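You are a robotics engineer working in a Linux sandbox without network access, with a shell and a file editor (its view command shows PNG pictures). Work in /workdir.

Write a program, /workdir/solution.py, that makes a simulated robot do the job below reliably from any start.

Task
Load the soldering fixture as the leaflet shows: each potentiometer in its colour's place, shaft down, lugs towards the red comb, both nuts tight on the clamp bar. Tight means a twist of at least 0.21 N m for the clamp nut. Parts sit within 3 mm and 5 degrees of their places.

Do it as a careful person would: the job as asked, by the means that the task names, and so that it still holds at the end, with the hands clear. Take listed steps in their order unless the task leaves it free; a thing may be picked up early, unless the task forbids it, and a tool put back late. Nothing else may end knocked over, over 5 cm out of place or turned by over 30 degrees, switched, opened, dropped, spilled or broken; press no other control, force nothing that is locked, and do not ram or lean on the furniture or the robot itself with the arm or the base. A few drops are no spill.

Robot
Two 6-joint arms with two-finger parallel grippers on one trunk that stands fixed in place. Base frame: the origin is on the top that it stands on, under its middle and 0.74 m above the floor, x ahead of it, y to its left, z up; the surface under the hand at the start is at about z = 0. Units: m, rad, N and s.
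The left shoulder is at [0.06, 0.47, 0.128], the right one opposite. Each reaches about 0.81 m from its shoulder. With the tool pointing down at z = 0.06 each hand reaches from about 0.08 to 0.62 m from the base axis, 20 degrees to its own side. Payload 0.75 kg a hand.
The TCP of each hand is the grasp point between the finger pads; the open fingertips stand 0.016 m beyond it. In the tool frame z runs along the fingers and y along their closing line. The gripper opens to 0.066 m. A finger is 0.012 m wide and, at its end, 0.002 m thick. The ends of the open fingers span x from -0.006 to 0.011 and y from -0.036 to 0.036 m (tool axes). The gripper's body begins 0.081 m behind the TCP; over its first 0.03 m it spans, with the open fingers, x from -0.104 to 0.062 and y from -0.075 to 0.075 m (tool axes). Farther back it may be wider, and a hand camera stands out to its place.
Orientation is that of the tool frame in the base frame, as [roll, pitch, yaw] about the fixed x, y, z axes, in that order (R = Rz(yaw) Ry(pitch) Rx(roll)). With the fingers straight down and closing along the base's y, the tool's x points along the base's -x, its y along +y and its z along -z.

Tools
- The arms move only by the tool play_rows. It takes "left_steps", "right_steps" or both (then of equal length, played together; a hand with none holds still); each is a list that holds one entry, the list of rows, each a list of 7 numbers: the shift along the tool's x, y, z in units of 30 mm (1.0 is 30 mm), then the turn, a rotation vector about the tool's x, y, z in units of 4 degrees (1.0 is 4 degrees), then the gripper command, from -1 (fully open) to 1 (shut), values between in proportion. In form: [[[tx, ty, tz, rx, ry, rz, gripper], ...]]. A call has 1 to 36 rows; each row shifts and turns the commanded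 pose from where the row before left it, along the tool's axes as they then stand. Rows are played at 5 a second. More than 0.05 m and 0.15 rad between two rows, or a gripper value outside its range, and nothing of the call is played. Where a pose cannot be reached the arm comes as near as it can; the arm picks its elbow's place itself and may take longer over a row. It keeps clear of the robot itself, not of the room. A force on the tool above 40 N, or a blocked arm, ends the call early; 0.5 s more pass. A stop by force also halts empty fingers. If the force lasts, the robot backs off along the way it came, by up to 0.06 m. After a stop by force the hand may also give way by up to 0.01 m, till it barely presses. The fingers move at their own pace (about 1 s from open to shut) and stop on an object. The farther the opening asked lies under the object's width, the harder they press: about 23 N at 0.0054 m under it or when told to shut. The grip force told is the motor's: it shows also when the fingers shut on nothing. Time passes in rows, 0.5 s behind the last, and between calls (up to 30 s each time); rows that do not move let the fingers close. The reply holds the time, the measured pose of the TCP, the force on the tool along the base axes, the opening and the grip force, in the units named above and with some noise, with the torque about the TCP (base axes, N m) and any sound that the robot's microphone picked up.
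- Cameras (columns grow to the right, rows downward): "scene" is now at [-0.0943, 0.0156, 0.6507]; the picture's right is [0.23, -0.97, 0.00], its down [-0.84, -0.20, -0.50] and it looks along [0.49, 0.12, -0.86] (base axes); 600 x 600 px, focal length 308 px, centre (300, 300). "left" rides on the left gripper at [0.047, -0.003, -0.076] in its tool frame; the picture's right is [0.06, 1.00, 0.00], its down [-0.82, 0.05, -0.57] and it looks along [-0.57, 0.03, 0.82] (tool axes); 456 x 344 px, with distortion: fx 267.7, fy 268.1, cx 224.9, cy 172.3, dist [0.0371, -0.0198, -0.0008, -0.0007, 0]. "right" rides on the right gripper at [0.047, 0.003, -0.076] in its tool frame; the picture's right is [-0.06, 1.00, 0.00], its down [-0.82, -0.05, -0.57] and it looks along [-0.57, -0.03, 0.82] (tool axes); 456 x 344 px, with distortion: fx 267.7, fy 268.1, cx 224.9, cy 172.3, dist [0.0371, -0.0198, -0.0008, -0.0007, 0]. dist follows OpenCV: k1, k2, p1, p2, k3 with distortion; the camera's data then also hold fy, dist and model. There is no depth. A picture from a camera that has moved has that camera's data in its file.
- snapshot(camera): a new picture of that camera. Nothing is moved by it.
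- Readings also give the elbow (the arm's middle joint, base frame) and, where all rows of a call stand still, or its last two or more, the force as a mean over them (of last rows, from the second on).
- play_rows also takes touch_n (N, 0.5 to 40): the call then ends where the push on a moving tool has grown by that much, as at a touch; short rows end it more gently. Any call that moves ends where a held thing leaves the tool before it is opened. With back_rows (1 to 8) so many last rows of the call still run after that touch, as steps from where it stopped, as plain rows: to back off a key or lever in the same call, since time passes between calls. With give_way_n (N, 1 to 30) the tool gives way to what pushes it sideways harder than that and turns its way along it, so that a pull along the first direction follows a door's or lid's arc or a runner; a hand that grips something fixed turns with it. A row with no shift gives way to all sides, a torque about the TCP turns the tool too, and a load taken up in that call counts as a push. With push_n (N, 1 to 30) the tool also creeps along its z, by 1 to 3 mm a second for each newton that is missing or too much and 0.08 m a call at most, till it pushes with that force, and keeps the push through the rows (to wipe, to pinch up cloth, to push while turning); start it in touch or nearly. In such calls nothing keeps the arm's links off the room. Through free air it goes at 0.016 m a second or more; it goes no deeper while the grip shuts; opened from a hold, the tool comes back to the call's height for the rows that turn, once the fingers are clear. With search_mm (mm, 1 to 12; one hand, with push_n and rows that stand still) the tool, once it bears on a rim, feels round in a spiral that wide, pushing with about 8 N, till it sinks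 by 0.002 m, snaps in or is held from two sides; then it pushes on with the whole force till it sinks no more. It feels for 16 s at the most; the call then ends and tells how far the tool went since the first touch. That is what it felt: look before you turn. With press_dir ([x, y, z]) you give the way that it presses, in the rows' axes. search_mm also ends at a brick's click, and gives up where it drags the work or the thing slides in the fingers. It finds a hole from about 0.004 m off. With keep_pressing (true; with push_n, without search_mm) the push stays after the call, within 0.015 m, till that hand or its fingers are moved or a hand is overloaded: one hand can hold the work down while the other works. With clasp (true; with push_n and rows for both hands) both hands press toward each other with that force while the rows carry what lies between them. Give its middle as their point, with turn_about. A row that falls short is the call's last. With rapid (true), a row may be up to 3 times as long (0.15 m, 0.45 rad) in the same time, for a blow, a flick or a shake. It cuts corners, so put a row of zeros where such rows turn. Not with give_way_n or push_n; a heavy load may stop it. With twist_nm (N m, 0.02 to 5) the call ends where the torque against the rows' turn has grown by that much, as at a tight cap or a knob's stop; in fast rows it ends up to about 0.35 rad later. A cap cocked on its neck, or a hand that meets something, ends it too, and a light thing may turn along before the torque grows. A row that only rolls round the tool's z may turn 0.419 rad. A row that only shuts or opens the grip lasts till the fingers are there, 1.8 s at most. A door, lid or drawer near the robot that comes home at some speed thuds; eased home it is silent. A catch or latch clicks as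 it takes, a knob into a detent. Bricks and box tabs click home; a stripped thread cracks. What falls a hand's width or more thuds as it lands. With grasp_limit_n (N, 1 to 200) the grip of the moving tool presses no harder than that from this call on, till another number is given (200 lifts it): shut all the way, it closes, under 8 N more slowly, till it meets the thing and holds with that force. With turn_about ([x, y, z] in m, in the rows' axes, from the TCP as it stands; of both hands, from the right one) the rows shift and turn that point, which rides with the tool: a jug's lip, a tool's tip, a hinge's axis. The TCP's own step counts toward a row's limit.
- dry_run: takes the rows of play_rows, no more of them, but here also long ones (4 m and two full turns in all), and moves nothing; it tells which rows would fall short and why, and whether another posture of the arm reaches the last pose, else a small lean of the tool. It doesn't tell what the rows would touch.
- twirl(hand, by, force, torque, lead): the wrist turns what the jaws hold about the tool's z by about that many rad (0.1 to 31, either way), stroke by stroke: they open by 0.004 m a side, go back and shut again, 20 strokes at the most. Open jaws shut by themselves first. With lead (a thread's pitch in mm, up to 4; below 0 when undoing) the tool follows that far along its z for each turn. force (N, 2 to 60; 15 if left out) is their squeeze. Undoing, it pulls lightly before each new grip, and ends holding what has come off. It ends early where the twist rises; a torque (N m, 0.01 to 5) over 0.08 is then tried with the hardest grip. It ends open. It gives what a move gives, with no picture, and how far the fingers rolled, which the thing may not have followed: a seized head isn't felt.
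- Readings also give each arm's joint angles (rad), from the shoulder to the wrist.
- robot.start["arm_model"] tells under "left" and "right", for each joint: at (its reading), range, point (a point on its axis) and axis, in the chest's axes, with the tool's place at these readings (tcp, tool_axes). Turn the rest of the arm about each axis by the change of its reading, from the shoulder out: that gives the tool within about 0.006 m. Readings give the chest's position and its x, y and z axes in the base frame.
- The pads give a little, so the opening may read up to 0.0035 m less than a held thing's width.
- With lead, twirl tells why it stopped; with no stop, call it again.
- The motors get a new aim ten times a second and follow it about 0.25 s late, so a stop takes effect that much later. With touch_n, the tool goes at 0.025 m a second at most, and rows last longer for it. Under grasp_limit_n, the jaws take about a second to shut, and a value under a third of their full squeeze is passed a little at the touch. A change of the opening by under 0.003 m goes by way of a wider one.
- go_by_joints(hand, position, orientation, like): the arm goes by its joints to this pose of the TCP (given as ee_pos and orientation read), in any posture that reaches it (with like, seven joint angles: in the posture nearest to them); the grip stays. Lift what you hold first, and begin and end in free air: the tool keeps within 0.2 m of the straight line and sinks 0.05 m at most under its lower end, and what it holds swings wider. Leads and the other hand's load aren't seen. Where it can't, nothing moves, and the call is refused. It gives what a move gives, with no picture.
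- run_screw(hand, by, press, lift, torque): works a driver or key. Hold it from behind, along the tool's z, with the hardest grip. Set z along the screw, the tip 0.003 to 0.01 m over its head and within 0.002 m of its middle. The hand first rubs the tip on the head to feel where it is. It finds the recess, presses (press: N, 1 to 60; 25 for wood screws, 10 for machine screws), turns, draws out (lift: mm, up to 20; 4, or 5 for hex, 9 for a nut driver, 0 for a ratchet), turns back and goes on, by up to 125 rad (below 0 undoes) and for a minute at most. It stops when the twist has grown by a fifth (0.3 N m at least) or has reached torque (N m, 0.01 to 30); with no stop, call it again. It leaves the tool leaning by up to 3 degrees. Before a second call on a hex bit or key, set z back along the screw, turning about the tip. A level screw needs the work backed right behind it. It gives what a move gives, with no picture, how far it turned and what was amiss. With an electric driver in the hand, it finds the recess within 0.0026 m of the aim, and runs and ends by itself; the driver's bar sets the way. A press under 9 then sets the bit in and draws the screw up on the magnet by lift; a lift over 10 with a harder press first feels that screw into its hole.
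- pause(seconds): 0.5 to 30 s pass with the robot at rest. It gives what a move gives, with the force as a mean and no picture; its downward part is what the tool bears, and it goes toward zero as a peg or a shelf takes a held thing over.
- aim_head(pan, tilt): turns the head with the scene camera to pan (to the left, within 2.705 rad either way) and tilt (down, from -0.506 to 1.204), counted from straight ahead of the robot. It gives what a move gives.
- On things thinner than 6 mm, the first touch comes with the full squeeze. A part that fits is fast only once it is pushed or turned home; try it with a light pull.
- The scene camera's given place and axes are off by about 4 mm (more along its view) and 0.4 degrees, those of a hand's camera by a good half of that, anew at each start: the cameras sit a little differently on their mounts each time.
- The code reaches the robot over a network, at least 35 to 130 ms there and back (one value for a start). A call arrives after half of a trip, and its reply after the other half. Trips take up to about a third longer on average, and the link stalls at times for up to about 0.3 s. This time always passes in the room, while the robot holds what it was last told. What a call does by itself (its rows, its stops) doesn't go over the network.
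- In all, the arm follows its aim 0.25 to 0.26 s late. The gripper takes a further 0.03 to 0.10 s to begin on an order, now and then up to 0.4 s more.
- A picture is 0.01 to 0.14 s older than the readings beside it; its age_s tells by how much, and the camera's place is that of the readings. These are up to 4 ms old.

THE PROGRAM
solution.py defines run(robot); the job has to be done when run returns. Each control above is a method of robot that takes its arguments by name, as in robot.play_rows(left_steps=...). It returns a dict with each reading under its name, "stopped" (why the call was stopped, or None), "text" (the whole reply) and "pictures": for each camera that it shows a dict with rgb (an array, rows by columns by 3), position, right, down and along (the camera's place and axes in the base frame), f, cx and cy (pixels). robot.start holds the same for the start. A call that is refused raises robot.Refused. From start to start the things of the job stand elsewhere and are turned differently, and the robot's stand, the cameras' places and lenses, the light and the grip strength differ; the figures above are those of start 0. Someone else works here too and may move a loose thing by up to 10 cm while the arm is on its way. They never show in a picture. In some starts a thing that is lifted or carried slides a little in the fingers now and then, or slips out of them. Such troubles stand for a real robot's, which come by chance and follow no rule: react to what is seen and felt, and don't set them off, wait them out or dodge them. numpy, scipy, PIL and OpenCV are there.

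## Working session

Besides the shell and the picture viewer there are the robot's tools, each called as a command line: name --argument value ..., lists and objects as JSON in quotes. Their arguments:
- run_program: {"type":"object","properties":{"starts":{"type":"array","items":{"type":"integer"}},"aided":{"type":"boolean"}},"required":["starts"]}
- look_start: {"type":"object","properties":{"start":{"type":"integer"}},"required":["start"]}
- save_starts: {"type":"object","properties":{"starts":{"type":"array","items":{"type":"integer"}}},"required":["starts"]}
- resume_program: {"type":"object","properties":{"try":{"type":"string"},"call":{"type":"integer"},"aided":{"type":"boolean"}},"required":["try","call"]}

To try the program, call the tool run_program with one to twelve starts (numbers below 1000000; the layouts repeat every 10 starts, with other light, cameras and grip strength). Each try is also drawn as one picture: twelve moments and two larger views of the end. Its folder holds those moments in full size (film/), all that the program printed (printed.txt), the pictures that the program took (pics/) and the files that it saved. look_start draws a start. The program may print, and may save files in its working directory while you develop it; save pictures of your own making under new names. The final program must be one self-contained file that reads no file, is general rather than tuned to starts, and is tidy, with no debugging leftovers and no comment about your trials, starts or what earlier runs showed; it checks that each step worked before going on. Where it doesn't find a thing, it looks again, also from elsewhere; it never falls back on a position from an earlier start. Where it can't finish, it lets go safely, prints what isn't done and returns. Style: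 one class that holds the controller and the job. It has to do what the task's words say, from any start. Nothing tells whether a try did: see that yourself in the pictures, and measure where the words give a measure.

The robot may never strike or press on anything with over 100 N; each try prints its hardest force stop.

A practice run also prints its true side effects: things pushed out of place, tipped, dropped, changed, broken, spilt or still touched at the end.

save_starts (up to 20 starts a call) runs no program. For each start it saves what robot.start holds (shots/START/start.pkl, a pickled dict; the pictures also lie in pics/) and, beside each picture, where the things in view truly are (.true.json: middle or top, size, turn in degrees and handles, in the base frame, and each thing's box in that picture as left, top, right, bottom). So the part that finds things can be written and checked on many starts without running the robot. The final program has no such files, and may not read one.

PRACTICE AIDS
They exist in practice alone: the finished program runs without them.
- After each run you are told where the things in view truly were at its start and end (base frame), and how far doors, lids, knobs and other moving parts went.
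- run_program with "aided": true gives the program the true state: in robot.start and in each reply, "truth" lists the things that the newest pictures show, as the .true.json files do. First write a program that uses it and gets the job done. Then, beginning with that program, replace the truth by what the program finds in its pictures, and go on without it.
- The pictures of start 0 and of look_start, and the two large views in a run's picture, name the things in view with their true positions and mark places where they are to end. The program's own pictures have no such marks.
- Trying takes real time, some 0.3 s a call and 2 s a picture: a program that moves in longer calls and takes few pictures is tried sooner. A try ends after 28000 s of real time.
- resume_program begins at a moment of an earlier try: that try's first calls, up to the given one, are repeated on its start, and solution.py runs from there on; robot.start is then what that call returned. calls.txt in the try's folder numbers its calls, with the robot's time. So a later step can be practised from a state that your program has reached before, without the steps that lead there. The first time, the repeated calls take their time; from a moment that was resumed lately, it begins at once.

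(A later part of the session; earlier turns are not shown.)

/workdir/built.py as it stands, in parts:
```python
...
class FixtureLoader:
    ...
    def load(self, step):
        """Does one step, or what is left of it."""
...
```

```bash
cd /workdir; ls runs | tail -15; ls runs/022_start3 | grep -v "^f[0-9]" | head -50; grep -E "trouble|plan |SITS|identify|BLOCKER|CATCH|STROKE|!!|CHECKPOINT" runs/022_start3/printed.txt | cut -c1-220 | head -80
```

```text
018_start0
019_start0
020_start0
021_start1
021_start4
022_start1
022_start10
022_start2
022_start3
022_start4
022_start5
022_start6
022_start7
022_start8
022_start9
calls.txt
cp_13.pkl
cp_22.pkl
cp_35.pkl
cp_40.pkl
cp_5.pkl
cp_85.pkl
cp_88.pkl
cp_90.pkl
cp_92.pkl
cp_94.pkl
cp_96.pkl
film
film.png
log.pkl
pics
printed.txt
solution.py
[5 7s] CHECKPOINT advance 0 5
[13 23s] CHECKPOINT advance 0 13
[22 42s] CHECKPOINT advance 0 22
[24 46s] identify green 3 True 345.50 300.17 -0.02 0.01 -0.06 -17.34
[24 46s] identify blue 6 True 284.86 295.67 5.12 1.00 -3.43 -146.84
trouble: the blue part has shifted in the fingers
[35 65s] CHECKPOINT recover 35
[40 74s] CHECKPOINT advance 0 40
[40 74s] plan nest 196.81 -88.61 0.00 0.00 -0.00 -179.47 right grasp 2.60 0.00 22.00 0.00 180.00 0.00 spot 182.00 26.00 0.00 0.00 0.00 90.00 1.0
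[59 115s] plan nest 180.98 26.59 0.00 0.00 0.00 90.00 left grasp -2.60 0.00 22.00 -180.00 0.00 0.00 seat 0.1
trouble: the nest bar does not go down to its seat
[85 162s] CHECKPOINT recover 85
   !! play_rows ['t: 170.0', 'stops so far: 1', 'stopped in row 13 (left hand): the arm was blocked; the commanded pose is now the measured one']
trouble: the left arm stopped: stopped in row 13 (left hand): the arm was blocked; the commanded pose is now the measured one
[88 170s] CHECKPOINT recover 88
   !! play_rows ['t: 174.0', 'stops so far: 2, the hardest at 50 N', 'stopped in row 6 (left hand): the force on the tool passed its limit at 50 N (the readings are from after the stop); the commanded pose is now the mea
trouble: the left arm stopped: stopped in row 6 (left hand): the force on the tool passed its limit at 50 N (the readings are from after the stop); the commanded pose is now the measured one
[90 174s] CHECKPOINT recover 90
   !! play_rows ['t: 178.1', 'stops so far: 3, the hardest at 50 N', 'stopped in row 6 (left hand): the force on the tool passed its limit at 50 N (the readings are from after the stop); the commanded pose is now the mea
trouble: the left arm stopped: stopped in row 6 (left hand): the force on the tool passed its limit at 50 N (the readings are from after the stop); the commanded pose is now the measured one
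[92 178s] CHECKPOINT recover 92
   !! play_rows ['t: 182.0', 'stops so far: 4, the hardest at 50 N', 'stopped in row 6 (left hand): the force on the tool passed its limit at 42 N (the readings are from after the stop); the commanded pose is now the mea
trouble: the left arm stopped: stopped in row 6 (left hand): the force on the tool passed its limit at 42 N (the readings are from after the stop); the commanded pose is now the measured one
[94 182s] CHECKPOINT recover 94
   !! play_rows ['t: 186.2', 'stops so far: 5, the hardest at 50 N', 'stopped in row 6 (left hand): the force on the tool passed its limit at 45 N (the readings are from after the stop); the commanded pose is now the mea
trouble: the left arm stopped: stopped in row 6 (left hand): the force on the tool passed its limit at 45 N (the readings are from after the stop); the commanded pose is now the measured one
[96 186s] CHECKPOINT recover 96
   !! play_rows ['t: 190.3', 'stops so far: 6, the hardest at 50 N', 'stopped in row 6 (left hand): the force on the tool passed its limit at 43 N (the readings are from after the stop); the commanded pose is now the mea
trouble: the left arm stopped: stopped in row 6 (left hand): the force on the tool passed its limit at 43 N (the readings are from after the stop); the commanded pose is now the measured one
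   !! play_rows ['t: 195.5', 'stops so far: 7, the hardest at 50 N', 'stopped in row 6 (left hand): the arm was blocked; the commanded pose is now the measured one']
trouble: the left arm stopped: stopped in row 6 (left hand): the arm was blocked; the commanded pose is now the measured one
   !! play_rows ['t: 202.2', 'stops so far: 8, the hardest at 50 N', 'stopped in row 7 (left hand): the force on the tool passed its limit at 40 N (the readings are from after the stop); the commanded pose is now the mea
trouble: the left arm stopped: stopped in row 7 (left hand): the force on the tool passed its limit at 40 N (the readings are from after the stop); the commanded pose is now the measured one
```

```bash
cd /workdir; sed -n '/CHECKPOINT advance 0 22/,/CHECKPOINT recover 90/p' runs/022_start3/printed.txt | cut -c1-260
```

```text
[22 42s] CHECKPOINT advance 0 22
[22 42s]   route left 0.018 2 [287.7  298.47  88.56] [-0.66 -0.1   2.17  0.04  1.1  -0.19] 0.0
[23 46s]   glide l 10  dq [-5.53 -3.28  2.14  1.05 -4.6  -9.5 ] miss mm [-0.61 -1.33  0.4 ] F [2.7, -2.6, 0.0]
[24 46s]   fit 20 ['left'] {'plate': 0.84, 'rack': 1.0, 'nut 10': 0.9} dl -0.29 -0.75 -0.80 0.06 0.19 -0.21
[24 46s]   fit 21 ['left'] {'green 3': 1.0} dl 0.01 -0.01 -0.02 -0.01 0.00 -0.00
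[24 46s]   fit 22 ['left'] {'green 3': 0.98} dl -0.04 0.02 -0.13 -0.01 0.03 -0.01
[24 46s] identify green 3 True 345.50 300.17 -0.02 0.01 -0.06 -17.34
[24 46s]   fit 23 ['left'] {'blue 6': 0.88} dl -0.01 0.01 -0.05 -0.00 0.01 -0.00
[24 46s] identify blue 6 True 284.86 295.67 5.12 1.00 -3.43 -146.84
[24 46s]   route left 0.018 2 [285.3  295.02  72.2 ] [-0.66 -0.1   2.24  0.02  0.98  0.3 ] 0.0
[25 52s]   glide l 6  dq [ 4.51 -0.74 -0.02 -4.69  0.97  8.94] miss mm [0.23 0.52 0.23] F [0.5, -0.9, 2.3]
[26 52s]   fit 24 ['left'] {'plate': 0.82, 'rack': 0.9, 'blue 6': 0.9} dl -0.27 0.04 -0.03 0.03 -0.07 0.10
[27 54s]   glide l 5  dq [ 0.6  -7.15  3.1   0.37 -2.27  0.43] miss mm [0.02 0.28 1.35] F [-0.5, 0.1, 1.5]
[28 55s]   glide l 1  dq [-0.03 -3.39  1.11  0.25  1.33  0.31] miss mm [-0.31  0.27  0.72] F [0.2, 0.0, 1.1]
[29 56s]   glide l 1  dq [ 0.39  1.26  0.06 -0.08  3.02  0.22] miss mm [-0.52  0.51 -0.4 ] F [-0.3, -0.4, 1.6]
[30 57s]   glide l 1  dq [-0.14 -0.18  0.73 -0.08  2.57 -0.05] miss mm [-0.66  0.42 -0.14] F [0.1, 0.2, 1.0]
[31 58s]   glide l 1  dq [-0.09  0.6   0.36  0.24 -0.24 -0.16] miss mm [-0.11  0.09 -0.26] F [0.8, -0.4, 1.3]
[31 58s]  settled 0.24 0.03 0.76 -0.09 -0.14 0.02
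[32 59s]   grip left 0 0.0153 32.6
[33 60s]   glide l 5  dq [-0.06  7.06 -0.93  2.91 -1.81  1.87] miss mm [ 0.51  0.19 -1.83] F [0.1, -0.1, -2.8]
[33 60s]   route left 0.018 None [146.   166.97  67.93] [-1.29  0.02  2.11  0.04  1.03  0.23] 1.0
[33 60s]   route left 0.009 3 [146.   166.97  67.93] [-1.29  0.02  2.11  0.04  1.03  0.23] 1.3
[34 65s]   glide l 12  dq [ 3.24  1.83 -0.92 -2.92 -0.22  3.79] miss mm [ 0.6  -0.1  -0.35] F [0.5, 0.4, 1.5]
[35 65s]   fit 25 ['left'] {'plate': 1.0, 'blue 6': 0.0} dl -0.07 -0.44 0.20 0.03 0.07 0.13 | in hand 0.00 0.00 0.00 0.00 0.00 0.00
[35 65s]   fit 26 ['left'] {'blue 6': 0.07} dl 0.00 0.00 0.00 0.00 0.00 0.00 | in hand 0.00 0.00 0.00 0.00 0.00 0.00
trouble: the blue part has shifted in the fingers
[35 65s] CHECKPOINT recover 35
[37 68s]   grip left 0.025 0.025 0.0
[38 70s]   route left 0.018 2 [330. 420. 280.] [-0.22 -0.24  1.66  0.04  1.75 -0.26] 0.0
[39 74s]   glide l 15  dq [-6.59 -1.6  -0.69  1.63  3.61 -3.72] miss mm [-1.15 -1.33  0.66] F [0.3, -0.3, -2.6]
[40 74s]   fit 27 ['scene'] {'plate': 0.99, 'rack': 0.99, 'comb': 0.97, 'clamp': 0.98, 'nut 9': 1.0, 'nut 10': 1.0}
[40 74s]   fit 28 ['scene'] {'nest': 0.64}
[40 74s]   fit 29 ['scene'] {'comb': 0.96}
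[40 74s]   fit 30 ['scene'] {'clamp': 0.95}
[40 74s] SURVEY {'plate': [300.0, 134.0, 0.0], 'leaflet': [476.0, 145.0, -0.0], 'rack': [289.0, 408.0, -0.0], 'comb': [294.0, -243.0, 0.0], 'clamp': [134.0, -174.0, -0.0], 'green 1': [552.0, 416.0, 0.0], 'green 2': [349.0, 518.0, 0.0], 'green 3': [345.0, 300.0
[40 74s] CHECKPOINT advance 0 40
[40 74s] plan nest 196.81 -88.61 0.00 0.00 -0.00 -179.47 right grasp 2.60 0.00 22.00 0.00 180.00 0.00 spot 182.00 26.00 0.00 0.00 0.00 90.00 1.0
[40 74s]   route right 0.018 3 [194.21 -88.63  50.  ] [ 1.28  0.3   1.79 -0.05  1.01 -1.98] 0.5
[41 87s]   glide r 30  dq [-0.78 -3.21  0.92 -3.31  0.35  5.76] miss mm [ 0.8  -0.41  1.06] F [1.0, 0.4, 1.0]
[43 87s]   fit 31 ['right', 'scene'] {'plate': 0.99, 'clamp': 0.93, 'nest': 0.96, 'rack': 0.98, 'comb': 0.92, 'nut 10': 1.0} dr 1.17 -0.53 0.85 -0.28 -0.21 -0.04
[44 89s]   glide r 5  dq [-1.29 -0.89 -1.03 -0.28  1.59 -1.58] miss mm [ 0.59 -0.03  0.62] F [-0.1, 1.0, 2.1]
[45 90s]   glide r 1  dq [-0.14 -0.21  1.19 -3.25 -3.78  1.36] miss mm [ 0.67  0.14 -0.21] F [0.7, 0.3, 2.4]
[46 91s]   glide r 1  dq [ 2.53 -0.09  1.71 -2.33  0.34  0.12] miss mm [-0.82 -0.46 -0.39] F [0.4, 1.9, 1.0]
[47 92s]   glide r 1  dq [ 0.07  0.11  0.57  2.88  1.48 -3.91] miss mm [-0.64 -0.34 -0.19] F [-0.3, -0.8, 0.6]
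[48 93s]   glide r 1  dq [-0.1   0.48 -0.1  -1.61 -0.13 -0.74] miss mm [ 0.3  -0.08 -0.17] F [0.3, -0.7, 0.8]
[48 93s]  settled 0.30 0.08 0.93 -0.04 0.20 -0.09
[49 94s]   grip right 0 0.0277 33.1
[50 96s]   glide r 5  dq [ 0.15  5.22 -5.7  -1.27 -3.7  -3.04] miss mm [ 0.85  2.16 -0.61] F [-0.4, -0.6, -7.9]
[50 96s]   route right 0.018 4 [182.    28.45  50.88] [ 1.37  0.64  1.21 -0.05  1.25 -0.3 ] 1.2
[52 106s]   glide r 35  dq [  2.26  -1.46 -13.44   4.24   9.88   7.16] miss mm [-1.55  2.26  4.63] F [0.0, 0.9, -2.1]
[54 106s]   fit 32 ['right', 'scene'] {'plate': 0.98, 'nest': 0.93, 'rack': 0.99, 'comb': 0.92, 'clamp': 0.96, 'nut 10': 1.0} dr 0.11 0.63 0.14 -0.02 0.00 -0.01 | in hand -0.13 -0.15 -0.29 -0.07 0.09 -0.03
[55 109s]   glide r 5  dq [-2.16 -0.1  -3.26  0.53  0.78  1.47] miss mm [1.17 0.59 0.97] F [-0.4, 1.6, -2.0]
[56 110s]   glide r 1  dq [-1.33  0.88 -3.5  -1.79  1.47  0.12] miss mm [1.14 0.43 0.54] F [-0.5, 1.1, -2.7]
[56 110s]  settled 0.25 -1.14 0.57 -0.09 -0.09 -0.05
[57 112s]   glide r 4 touch dq [ 2.07 -2.1  -0.61  0.32  0.5  -1.5 ] miss mm [-1.03  0.54  1.25] F [1.1, 0.1, 6.4]
[57 112s]  touched nest 0.59 1.02 1.24 -0.01 -0.13 0.20 z 0.0 push 6.4
[57 112s] release nest 0.00 0.00 0.04 -0.01 -0.13 0.20
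[58 113s]   grip right 0.039 0.0386 0.0
[59 115s]   glide r 5  dq [-0.02  0.6  13.48 -0.33 -2.6  -0.24] miss mm [-0.64 -3.3  -4.17] F [-1.0, 0.7, -2.6]
[59 115s] plan nest 180.98 26.59 0.00 0.00 0.00 90.00 left grasp -2.60 0.00 22.00 -180.00 0.00 0.00 seat 0.1
[59 115s]   route right 0.018 3 [ 330. -420.  280.] [ 0.22 -0.3   1.71 -0.05  1.68  0.12] 0.3
[60 120s]   glide r 20  dq [-6.83  5.33  5.79 -0.88 -2.56 -9.38] miss mm [ 0.83 -1.85 -3.12] F [3.2, 0.8, 1.6]
[60 120s]   route left 0.018 3 [180.98  23.99  50.  ] [-1.31  0.48  1.49  0.04  1.2   0.21] 0.4
[61 126s]   glide l 18  dq [ 4.2   3.1  -1.79 -4.64 -2.39  0.58] miss mm [ 1.3  -0.47 -0.95] F [-0.3, 4.7, 0.0]
[63 126s]   fit 33 ['left', 'scene'] {'plate': 0.96, 'clamp': 0.96, 'nest': 0.95, 'rack': 0.93, 'comb': 0.95} dl -0.30 0.23 0.61 0.05 0.02 -0.11
[64 128s]   glide l 5  dq [ 0.05 -2.63  4.88  1.99 -8.09 -3.21] miss mm [ 0.44 -0.14 -0.08] F [1.4, -1.2, 1.6]
[65 129s]   glide l 1  dq [-0.81  2.58  0.23  1.99  1.46 -2.18] miss mm [-0.2   0.61 -1.27] F [-1.4, 2.3, 0.1]
[66 130s]   glide l 1  dq [0.1  2.83 1.84 0.02 1.88 4.62] miss mm [-0.3   1.25 -1.81] F [-1.0, 4.3, -1.3]
[67 131s]   glide l 1  dq [-0.64  0.33 -1.27 -0.7   3.13  4.11] miss mm [-0.47  0.11  0.19] F [-1.4, 4.7, 0.1]
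[67 131s]  settled 0.12 -0.43 -0.18 0.06 0.41 0.25
[68 132s]   grip left 0 0.0277 33.2
[69 134s]   glide l 5  dq [-0.13  1.89 -5.18 -0.8  -4.94  1.28] miss mm [ 0.47 -2.43  0.54] F [0.3, 1.3, -8.3]
[69 134s]   route left 0.018 3 [300.32 136.13 103.36] [-0.95  0.26  1.65  0.03  1.25 -2.57] 0.5
[71 146s]   glide l 48  dq [-0.52 -1.17 -6.44 -3.67  1.32  7.36] miss mm [ 0.26 -1.88  2.33] F [2.8, -5.4, -3.8]
[71 146s]   route right 0.018 2 [279.6  -51.86 140.68] [ 1.14  0.11  1.83 -0.11  0.64  0.04] 0.0
[72 149s]   glide r 13  dq [ 13.84  -6.83   7.78 -14.2    6.58  22.65] miss mm [-5.54 -1.   -0.29] F [-0.9, 0.2, 1.9]
[75 149s]   fit 34 ['left', 'right', 'scene'] {'plate': 0.96, 'rack': 0.96, 'green 3': 0.73, 'nest': 0.91, 'nut 9': 0.8, 'nut 10': 0.86, 'comb': 0.95, 'clamp': 0.97} dl 1.36 -0.41 0.32 -0.08 -0.43 0.01 dr 0.19 1.78 1.41 -0.26 -0.03 -0.19 | in hand -0.38 -0.03 
[76 152s]   glide l 5  dq [ 0.43 -6.36 -3.07 -3.25 -1.06 -0.39] miss mm [ 0.46 -1.33  3.56] F [1.1, -1.1, -2.4]
[79 152s]   fit 35 ['left', 'right', 'scene'] {'plate': 0.95, 'rack': 0.9, 'green 3': 0.82, 'nest': 0.92, 'nut 9': 0.86, 'nut 10': 0.75, 'comb': 0.95, 'clamp': 0.97} dl -0.02 0.33 0.16 -0.04 -0.03 0.01 dr 0.27 -0.37 0.21 0.04 0.09 0.10 | in hand -0.04 -0.01 -0
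[80 154s]   glide l 1  dq [ 0.21 -5.98  0.2  -1.87  1.47 -0.24] miss mm [-0.3  -0.03  2.45] F [0.3, -1.2, -3.3]
[81 155s]   glide l 1  dq [ 0.89 -2.08  0.22 -1.22 -2.34 -0.89] miss mm [ 0.41 -0.29  0.82] F [0.1, -0.4, -2.8]
[82 156s]   glide l 1  dq [ 0.24  1.79 -0.2   0.61 -1.95  3.71] miss mm [ 0.4  -0.18 -0.69] F [-0.7, 0.4, -2.9]
[83 157s]   glide l 1  dq [-0.31  1.08 -1.22  2.51 -1.15 -1.23] miss mm [ 0.61 -0.25 -0.11] F [0.8, 0.4, -2.9]
[83 157s]  settled 0.27 0.72 -1.35 0.10 -0.09 0.00
[84 159s]   glide l 5 touch dq [ 0.81 -3.82  1.12 -0.61 -4.98 -5.64] miss mm [ 0.67 -0.5   1.31] F [2.3, 1.2, -1.0]
[84 159s]  touched nest 0.65 0.78 1.32 0.23 -0.37 0.39 z 63.3 push -1.0
[85 162s]   glide l 13 touch dq [ -4.13 -61.06 -12.9   -1.84  20.11 -15.79] miss mm [ 1.44 -5.43 29.1 ] F [-6.4, 13.5, 31.2]
[85 162s]  touched nest 6.43 2.13 29.22 1.71 -2.56 0.70 z 40.0 push 31.2
trouble: the nest bar does not go down to its seat
[85 162s] CHECKPOINT recover 85
[87 166s]   route left 0.018 3 [ 62.25 179.88  62.49] [-1.56 -0.04  2.2   0.04  1.02 -0.2 ] 1.2
   !! play_rows ['t: 170.0', 'stops so far: 1', 'stopped in row 13 (left hand): the arm was blocked; the commanded pose is now the measured one']
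trouble: the left arm stopped: stopped in row 13 (left hand): the arm was blocked; the commanded pose is now the measured one
[88 170s] CHECKPOINT recover 88
   !! play_rows ['t: 174.0', 'stops so far: 2, the hardest at 50 N', 'stopped in row 6 (left hand): the force on the tool passed its limit at 50 N (the readings are from after the stop); the commanded pose is now the measured one']
trouble: the left arm stopped: stopped in row 6 (left hand): the force on the tool passed its limit at 50 N (the readings are from after the stop); the commanded pose is now the measured one
[90 174s] CHECKPOINT recover 90
```

View /workdir/runs/022_start3/film.png

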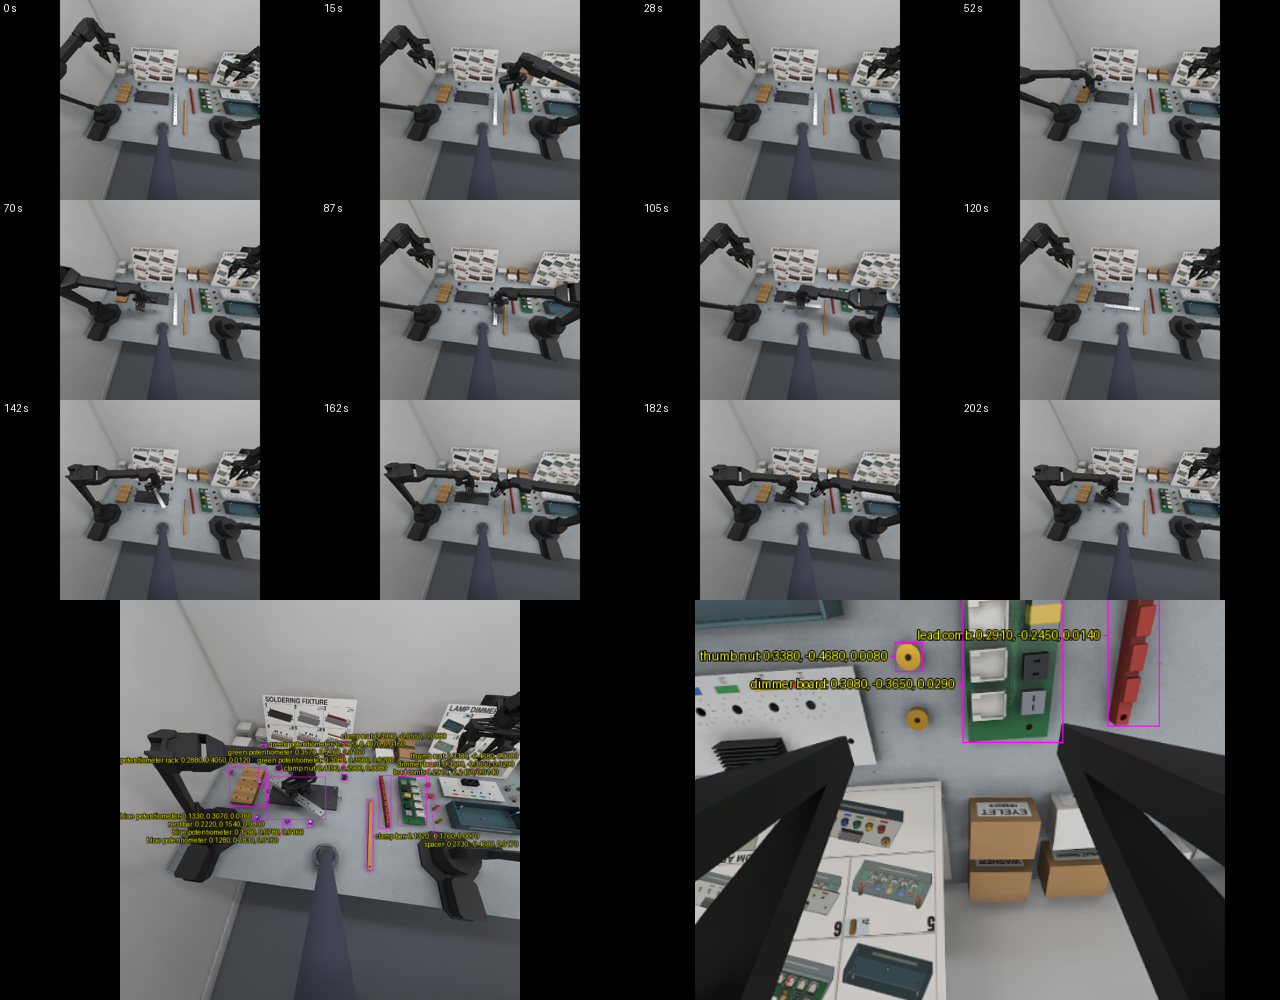

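```bash
cd /workdir; ls runs/022_start3/film runs/022_start3/pics | tail -40; grep -n "" runs/022_start3/calls.txt | sed -n 82,90p | cut -c1-200; ls runs/022_start3/f03[3-9]*
```

```text
020_left.json
020_left.png
023_left.json
023_left.png
025_left.json
025_left.png
028_left.json
028_left.png
030_left.json
030_left.png
033_left.json
033_left.png
044_left.json
044_left.png
050_scene.json
050_scene.png
053_right.json
053_right.png
054_scene.json
054_scene.png
066_right.json
066_right.png
067_scene.json
067_scene.png
077_left.json
077_left.png
078_scene.json
078_scene.png
090_left.json
090_left.png
091_right.json
091_right.png
092_scene.json
092_scene.png
094_left.json
094_left.png
095_right.json
095_right.png
096_scene.json
096_scene.png
82:82 155.9 s play_rows
83:83 157.0 s play_rows
84:84 158.8 s play_rows
85:85 162.3 s play_rows
86:86 163.9 s pause
87:87 166.0 s play_rows
88:88 170.0 s play_rows
89:89 171.6 s pause
90:90 174.0 s play_rows
runs/022_start3/f033_left.jpg
runs/022_start3/f033_scene.jpg
runs/022_start3/f034_left.jpg
runs/022_start3/f034_right.jpg
runs/022_start3/f034_scene.jpg
runs/022_start3/f035_left.jpg
runs/022_start3/f035_right.jpg
runs/022_start3/f035_scene.jpg
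```

```bash
cd /workdir; ls runs/022_start3/film; python -c "
import cv2,numpy as np,glob
a=[cv2.imread(f'runs/022_start3/f035_{c}.jpg') for c in ('left','right')]
cv2.imwrite('tmp.jpg',np.hstack(a))
"; sed -n '/fit 35/p' runs/022_start3/printed.txt
```

```text
00_0s.png
01_15s.png
02_28s.png
03_52s.png
04_70s.png
05_87s.png
06_105s.png
07_120s.png
08_142s.png
09_162s.png
10_182s.png
11_202s.png
[79 152s]   fit 35 ['left', 'right', 'scene'] {'plate': 0.95, 'rack': 0.9, 'green 3': 0.82, 'nest': 0.92, 'nut 9': 0.86, 'nut 10': 0.75, 'comb': 0.95, 'clamp': 0.97} dl -0.02 0.33 0.16 -0.04 -0.03 0.01 dr 0.27 -0.37 0.21 0.04 0.09 0.10 | in hand -0.04 -0.01 -0.05 0.04 0.04 -0.01
```

View /workdir/tmp.jpg

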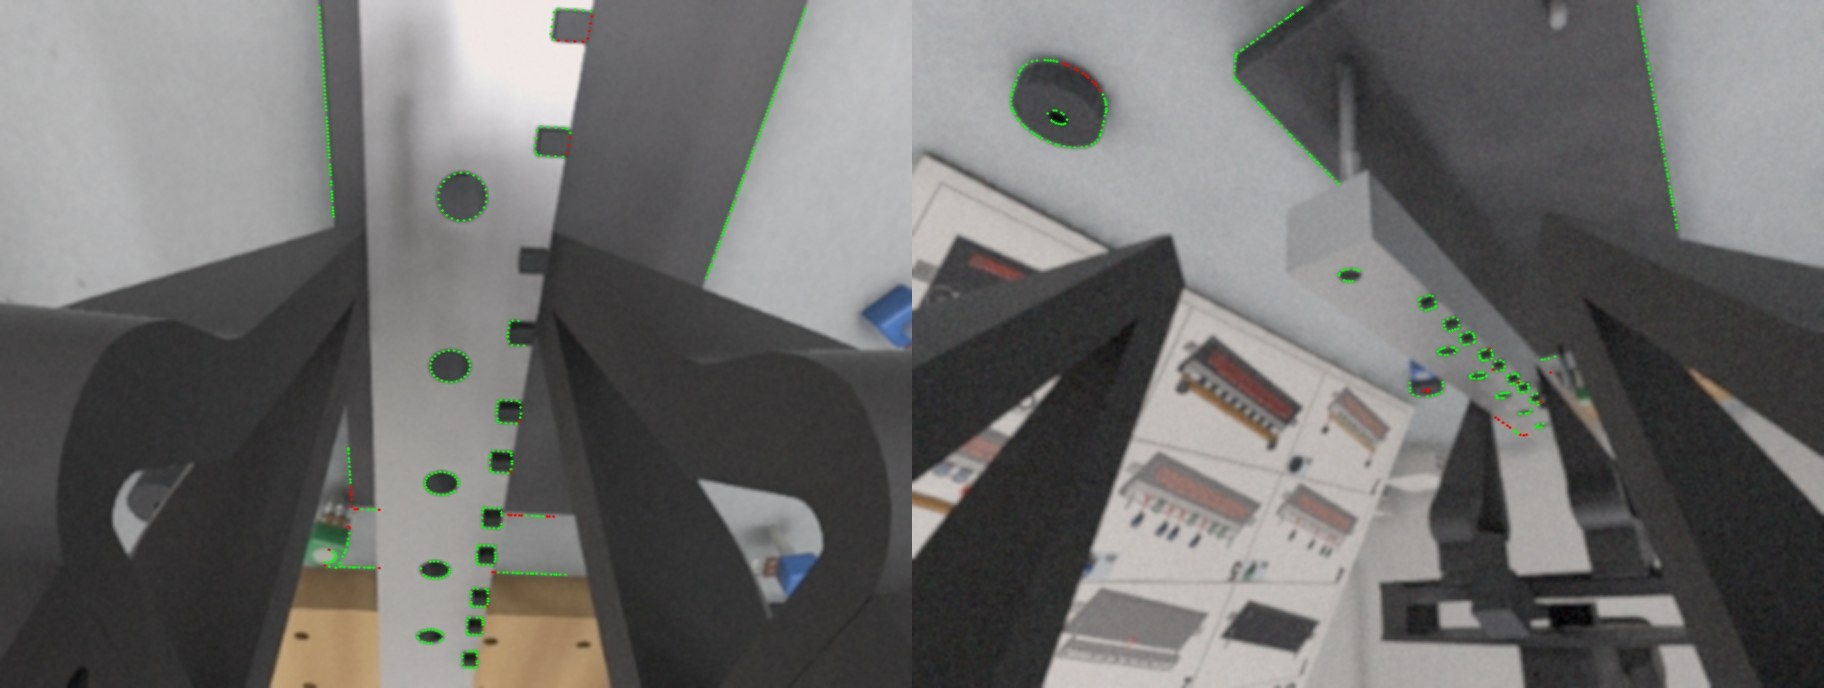

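```bash
cd /workdir; python -c "
import cv2,numpy as np,glob
a=[cv2.imread(f'runs/022_start3/film/{c}.png') for c in ('09_162s','10_182s')]
print(a[0].shape)
b=[cv2.resize(x[200:400,130:400],None,fx=3,fy=3,interpolation=cv2.INTER_CUBIC) for x in a]
cv2.imwrite('tmp.jpg',np.hstack(b))
"; python - <<'E'
import pickle,numpy as np
s,log=pickle.load(open('/workdir/runs/022_start3/log.pkl','rb'))
for i in range(82,88):
    n,k,r=log[i]; print(i+1,n,r['left_ee_pos'],r['left_orientation'],r['left_wrist_force'],r['left_wrist_torque'],r['left_opening'],r['left_joint angles'])
E
```

```text
(400, 640, 3)
83 play_rows [0.3038, 0.1379, 0.091] [-3.13, 0.025, -1.536] [0.8, 0.4, -2.9] [0.13, 0.06, 0.0] 0.0277 [0.948, 0.264, 0.0, 1.688, -0.024, 1.203, 2.562]
84 play_rows [0.3037, 0.1377, 0.0861] [-3.128, 0.017, -1.531] [2.3, 1.2, -1.0] [-0.16, 0.02, 0.03] 0.0277 [0.949, 0.267, 0.0, 1.698, -0.023, 1.182, 2.569]
85 play_rows [0.304, 0.1326, 0.0625] [-3.105, -0.023, -1.529] [-6.4, 13.5, 31.2] [0.07, 0.2, 0.2] 0.0269 [0.953, 0.286, 0.0, 1.759, -0.021, 1.058, 2.576]
86 pause [0.3045, 0.1314, 0.0555] [-3.106, -0.021, -1.529] [-4.5, 4.7, 23.2] [0.02, 0.02, 0.23] 0.0248 [0.953, 0.302, 0.0, 1.761, -0.019, 1.042, 2.576]
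87 play_rows [0.293, 0.1324, 0.0595] [3.128, 0.033, -1.584] [-2.0, -11.4, -28.2] [-0.05, -0.21, -0.51] 0.0248 [0.97, 0.316, 0.0, 1.724, -0.009, 1.138, 2.532]
88 play_rows [0.252, 0.1379, 0.0624] [3.014, 0.12, -2.072] [-1.1, 0.2, -6.8] [0.29, 0.0, 0.34] 0.0283 [1.065, 0.316, 0.0, 1.723, -0.033, 1.274, 2.154]
```

View /workdir/tmp.jpg

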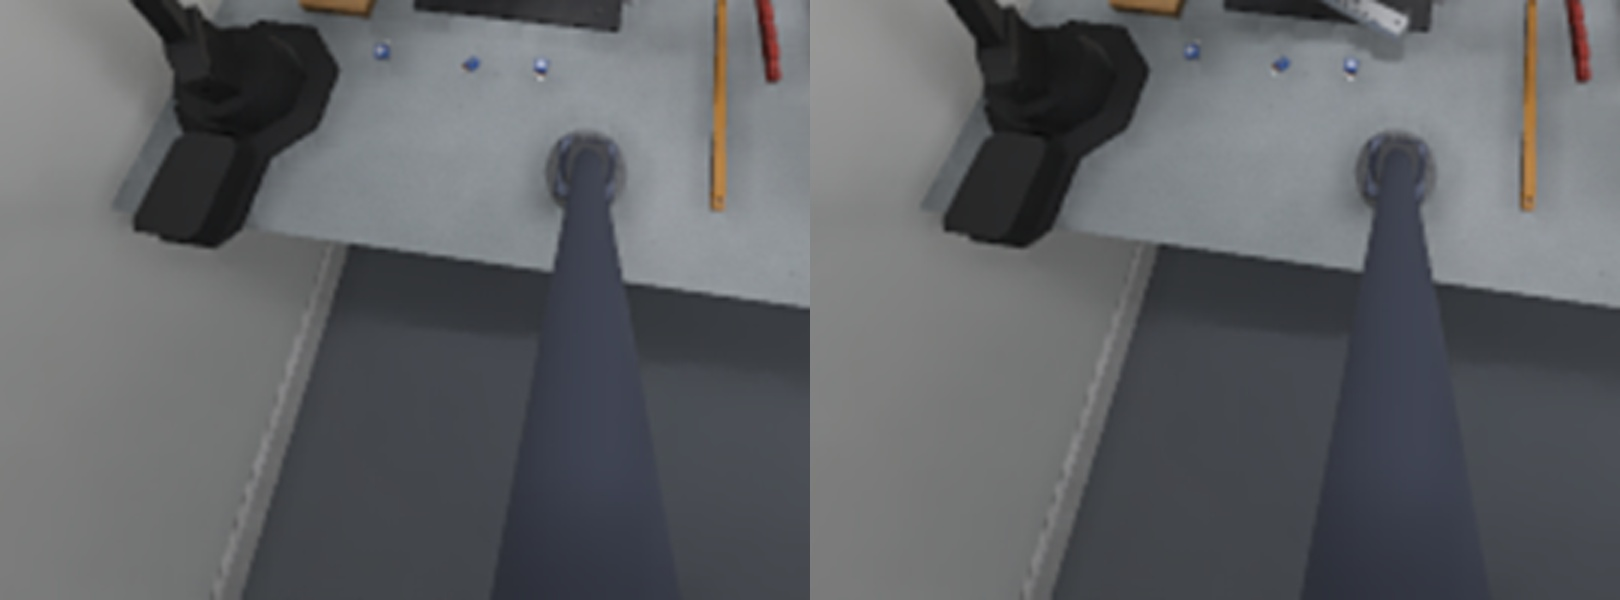

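```bash
cd /workdir; python -c "
import cv2,numpy as np,glob
a=[cv2.imread(f'runs/022_start3/film/{c}.png') for c in ('09_162s','10_182s')]
b=[cv2.resize(x[130:250,220:380],None,fx=5,fy=5,interpolation=cv2.INTER_CUBIC) for x in a]
cv2.imwrite('tmp.jpg',np.hstack(b))
"
```

```text
(no output)
```

View /workdir/tmp.jpg

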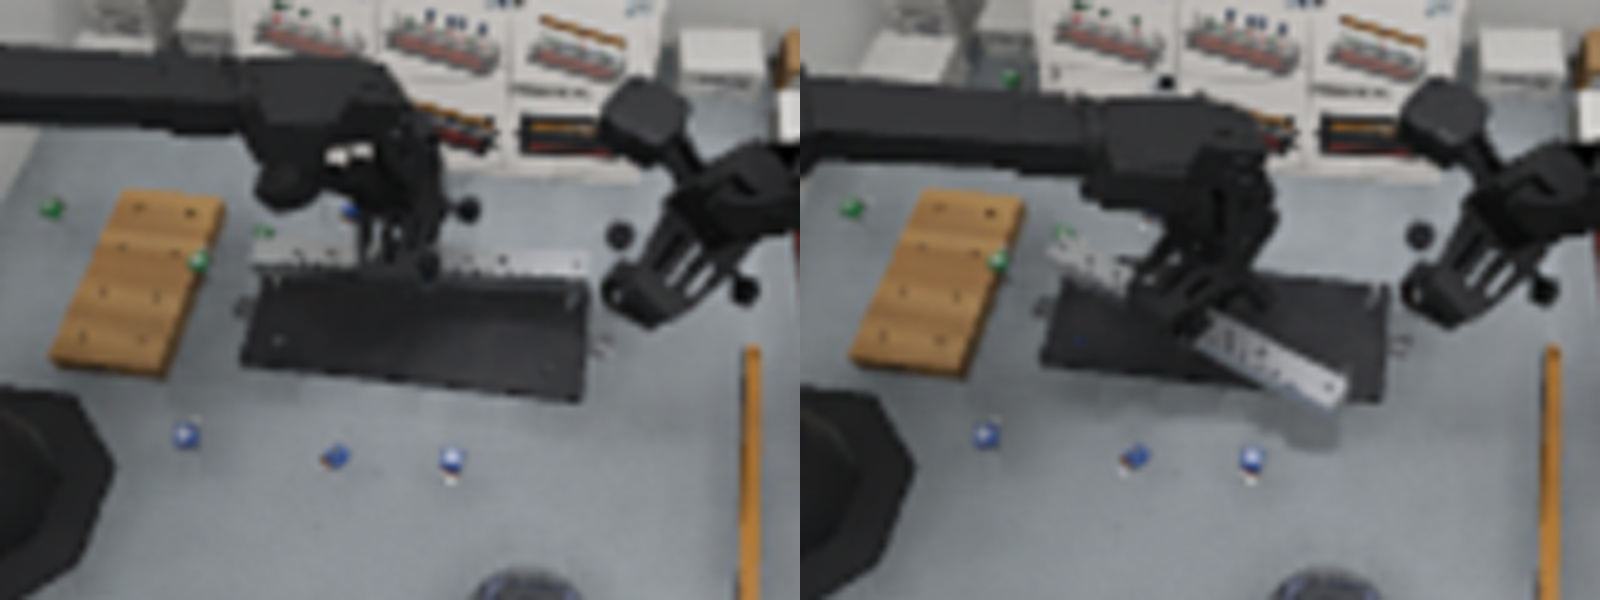

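```bash
cd /workdir; for s in 1 9; do echo == $s; grep -E "trouble|plan |SITS|identify|BLOCKER|CATCH|STROKE|!!|CHECKPOINT" runs/022_start$s/printed.txt | cut -c1-200 | head -48; done
```

```text
== 1
[5 7s] CHECKPOINT advance 0 5
[13 23s] CHECKPOINT advance 0 13
[22 40s] CHECKPOINT advance 0 22
[22 40s] plan nest 226.54 -40.79 -0.02 0.01 -0.00 4.68 right grasp 2.60 0.00 22.00 0.00 180.00 0.00 spot 134.00 38.00 0.00 0.00 0.00 140.00 0.9
[41 76s] plan nest 135.38 38.32 0.00 0.00 0.00 140.00 left grasp -2.60 0.00 22.00 -180.00 0.00 0.00 seat 0.1
[79 133s] SITS nest True -0.14 -0.02 0.21 -0.02 0.05 0.03
[79 133s] CHECKPOINT advance 1 79
[79 133s] plan comb () False 0.1
[79 133s] plan comb ['green 4'] True 1.1
[79 133s] BLOCKER comb green 4
[82 141s] identify green 3 True 200.22 247.67 -0.01 0.03 -0.01 -78.60
[82 141s] identify green 4 True 204.40 175.46 -0.01 0.06 -0.01 -40.19
[82 141s] plan comb 317.18 -154.12 0.00 -0.00 0.02 -3.36 right grasp -2.60 0.00 22.00 -180.00 0.00 0.00 spot 122.00 50.00 0.00 0.00 0.00 -60.00 1.2
[100 177s] plan comb 121.87 49.83 0.00 0.00 0.00 -60.00 left grasp 6.75 0.00 19.49 -0.00 -150.00 -0.00 seat 0.2
trouble: the comb does not go down to its seat
[153 244s] CHECKPOINT recover 153
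[171 292s] CHECKPOINT advance 1 171
[171 292s] plan comb 92.22 105.01 0.00 0.00 -0.00 -59.90 left grasp 6.75 0.00 19.49 -0.00 -150.00 -0.00 seat 0.2
[196 330s] SITS comb True -0.00 0.30 -0.05 -0.04 -0.03 0.05
[196 330s] CHECKPOINT advance 2 196
[196 330s] plan green 4 204.27 175.74 0.02 0.44 0.41 -39.84 left grasp 0.13 0.00 42.24 0.00 170.00 0.00 seat 0.7
trouble: the green part has shifted in the fingers
[209 357s] CHECKPOINT recover 209
[222 380s] CHECKPOINT advance 2 222
[224 384s] identify green 11 True 457.85 481.94 -0.01 0.01 0.00 0.28
[224 384s] plan green 11 457.85 481.94 -0.01 0.01 0.00 0.28 left grasp 2.60 0.00 42.00 0.00 180.00 0.00 seat 0.4
[246 414s] SITS green 11 True 0.11 -0.15 -0.65 -0.41 0.42 1.51
[246 414s] CHECKPOINT advance 3 246
[246 414s] plan green 3 200.13 247.09 0.13 0.04 -0.01 -78.22 left grasp 0.00 2.60 42.00 -127.28 127.28 0.00 seat 0.7
[273 451s] SITS green 3 True 0.13 -0.02 -0.63 -0.64 -0.01 -0.03
[273 451s] CHECKPOINT advance 4 273
[275 453s] identify green 1 True 419.74 240.61 -0.01 0.00 -0.02 -93.22
[275 453s] plan green 1 419.74 240.61 -0.01 0.00 -0.02 -93.22 left grasp 0.00 2.60 42.00 -127.28 127.28 0.00 seat 0.6
[293 477s] SITS green 1 True -0.08 -0.11 -0.76 0.02 -0.54 -0.57
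[293 477s] CHECKPOINT advance 5 293
[295 479s] identify green 2 True 198.05 320.74 1.98 -9.12 -9.30 100.23
[295 479s] plan green 2 198.05 320.74 1.98 -9.12 -9.30 100.23 left grasp 0.00 0.13 42.24 -122.05 122.05 10.68 seat 0.7
trouble: the green part has shifted in the fingers
[306 503s] CHECKPOINT recover 306
[319 527s] CHECKPOINT advance 5 319
[321 532s] identify green 12 True 412.95 252.72 -2.88 48.38 -1.73 -1.71
[321 532s] plan green 12 412.95 252.72 -2.88 48.38 -1.73 -1.71 left grasp 0.00 4.99 41.34 122.05 -122.05 10.68 seat 0.6
trouble: the green potentiometer for place 7 did not go in
[398 622s] CHECKPOINT recover 398
[411 646s] CHECKPOINT advance 5 411
[413 650s] identify green 13 False 388.08 224.36 0.00 0.00 0.00 0.00
trouble: a potentiometer was not where it had been seen
[413 650s] CHECKPOINT recover 413
== 9
[5 7s] CHECKPOINT advance 0 5
[13 22s] CHECKPOINT advance 0 13
[22 43s] CHECKPOINT advance 0 22
[22 43s] plan nest 256.64 -94.26 -0.00 0.00 -0.04 -11.64 right grasp 2.60 0.00 22.00 0.00 180.00 0.00 spot 134.00 26.00 0.00 0.00 0.00 130.00 1.1
[42 81s] plan nest 134.00 26.61 0.00 0.00 0.00 130.00 left grasp -2.60 0.00 22.00 -180.00 0.00 0.00 seat 0.3
[83 141s] SITS nest True -0.61 -0.70 0.25 0.25 0.07 -0.18
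[83 141s] CHECKPOINT advance 1 83
[83 141s] plan comb 283.36 -270.30 -0.00 -0.01 0.03 -1.85 right grasp 2.60 0.00 22.00 0.00 180.00 0.00 spot 218.00 -10.00 0.00 0.00 0.00 90.00 1.0
[98 171s] plan comb 218.10 -10.00 0.00 0.00 0.00 90.00 left grasp -2.60 0.00 22.00 -180.00 0.00 0.00 seat 0.3
[128 217s] SITS comb True 0.51 -0.17 -0.30 0.47 -0.10 0.06
[128 217s] CHECKPOINT advance 2 128
[131 224s] identify green 3 True 394.05 186.30 -0.01 0.05 -0.13 15.96
[131 224s] plan green 3 394.05 186.30 -0.01 0.05 -0.13 15.96 left grasp 2.60 0.00 42.00 0.00 180.00 0.00 seat 0.7
[153 256s] SITS green 3 True 0.15 -0.16 -0.94 0.25 -0.17 0.48
[153 256s] CHECKPOINT advance 3 153
[155 260s] identify green 1 False 551.50 364.96 0.00 0.00 0.00 0.00
trouble: a potentiometer was not where it had been seen
[155 260s] CHECKPOINT recover 155
[159 266s] CHECKPOINT advance 3 159
[161 271s] identify green 2 True 400.80 495.47 -0.01 0.02 -0.11 19.03
[161 271s] plan green 2 400.80 495.47 -0.01 0.02 -0.11 19.03 left grasp 2.60 0.00 42.00 0.00 180.00 0.00 seat 0.5
[182 302s] SITS green 2 True 0.02 -0.22 -0.81 0.08 -0.09 0.78
[182 302s] CHECKPOINT advance 4 182
[184 306s] identify green 11 False 514.10 411.50 0.00 0.00 0.00 0.00
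trouble: a potentiometer was not where it had been seen
[184 306s] CHECKPOINT recover 184
[188 313s] CHECKPOINT advance 4 188
[190 318s] identify green 4 True 242.43 511.37 -0.01 -0.00 0.01 112.40
[190 318s] plan green 4 242.43 511.37 -0.01 -0.00 0.01 112.40 left grasp -4.99 0.00 41.34 179.32 -0.00 15.69 seat 0.5
[210 348s] SITS green 4 True -0.09 0.06 -0.94 -0.44 0.69 -0.21
[210 348s] CHECKPOINT advance 5 210
[212 352s] identify green 13 True 515.51 411.32 32.00 113.84 -139.39 -0.01
[212 352s] plan green 13 515.51 411.32 32.00 113.84 -139.39 -0.01 left grasp -0.00 -2.60 10.00 0.00 0.00 90.00 spot 506.00 398.00 32.00 166.30 68.88 0.00 2.4
trouble: the green part has been moved
[214 359s] CHECKPOINT recover 214
[218 366s] CHECKPOINT advance 5 218
[220 370s] identify green 13 True 516.46 411.73 32.00 -116.16 137.46 -0.04
[220 370s] plan green 13 516.46 411.73 32.00 -116.16 137.46 -0.04 left grasp -0.00 -2.60 10.00 0.00 0.00 90.00 spot 494.00 494.00 32.00 0.00 180.00 0.00 2.6
[234 395s] identify green 13 True 498.67 493.17 26.86 -2.29 -169.34 9.27
[234 395s] plan green 13 () False 0.4
[234 395s] plan green 13 ['nut 9'] False 0.5
[234 395s] plan green 13 ['nut 9', 'nut 10'] False 0.5
[234 395s] plan green 13 ['nut 9', 'nut 10', 'blue 7'] False 0.4
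[234 395s] plan green 13 ['nut 9', 'nut 10', 'blue 7', 'blue 8'] False 0.5
[234 395s] plan green 13 ['nut 9', 'nut 10', 'blue 7', 'blue 8', 'blue 6'] False 0.4
[234 395s] plan green 13 ['nut 9', 'nut 10', 'blue 7', 'blue 8', 'blue 6', 'blue 5'] False 0.4
[234 395s] plan green 13 ['nut 9', 'nut 10', 'blue 7', 'blue 8', 'blue 6', 'blue 5', 'clamp'] False 0.4
trouble: no hand can bring the green potentiometer for place 7 to its place
```

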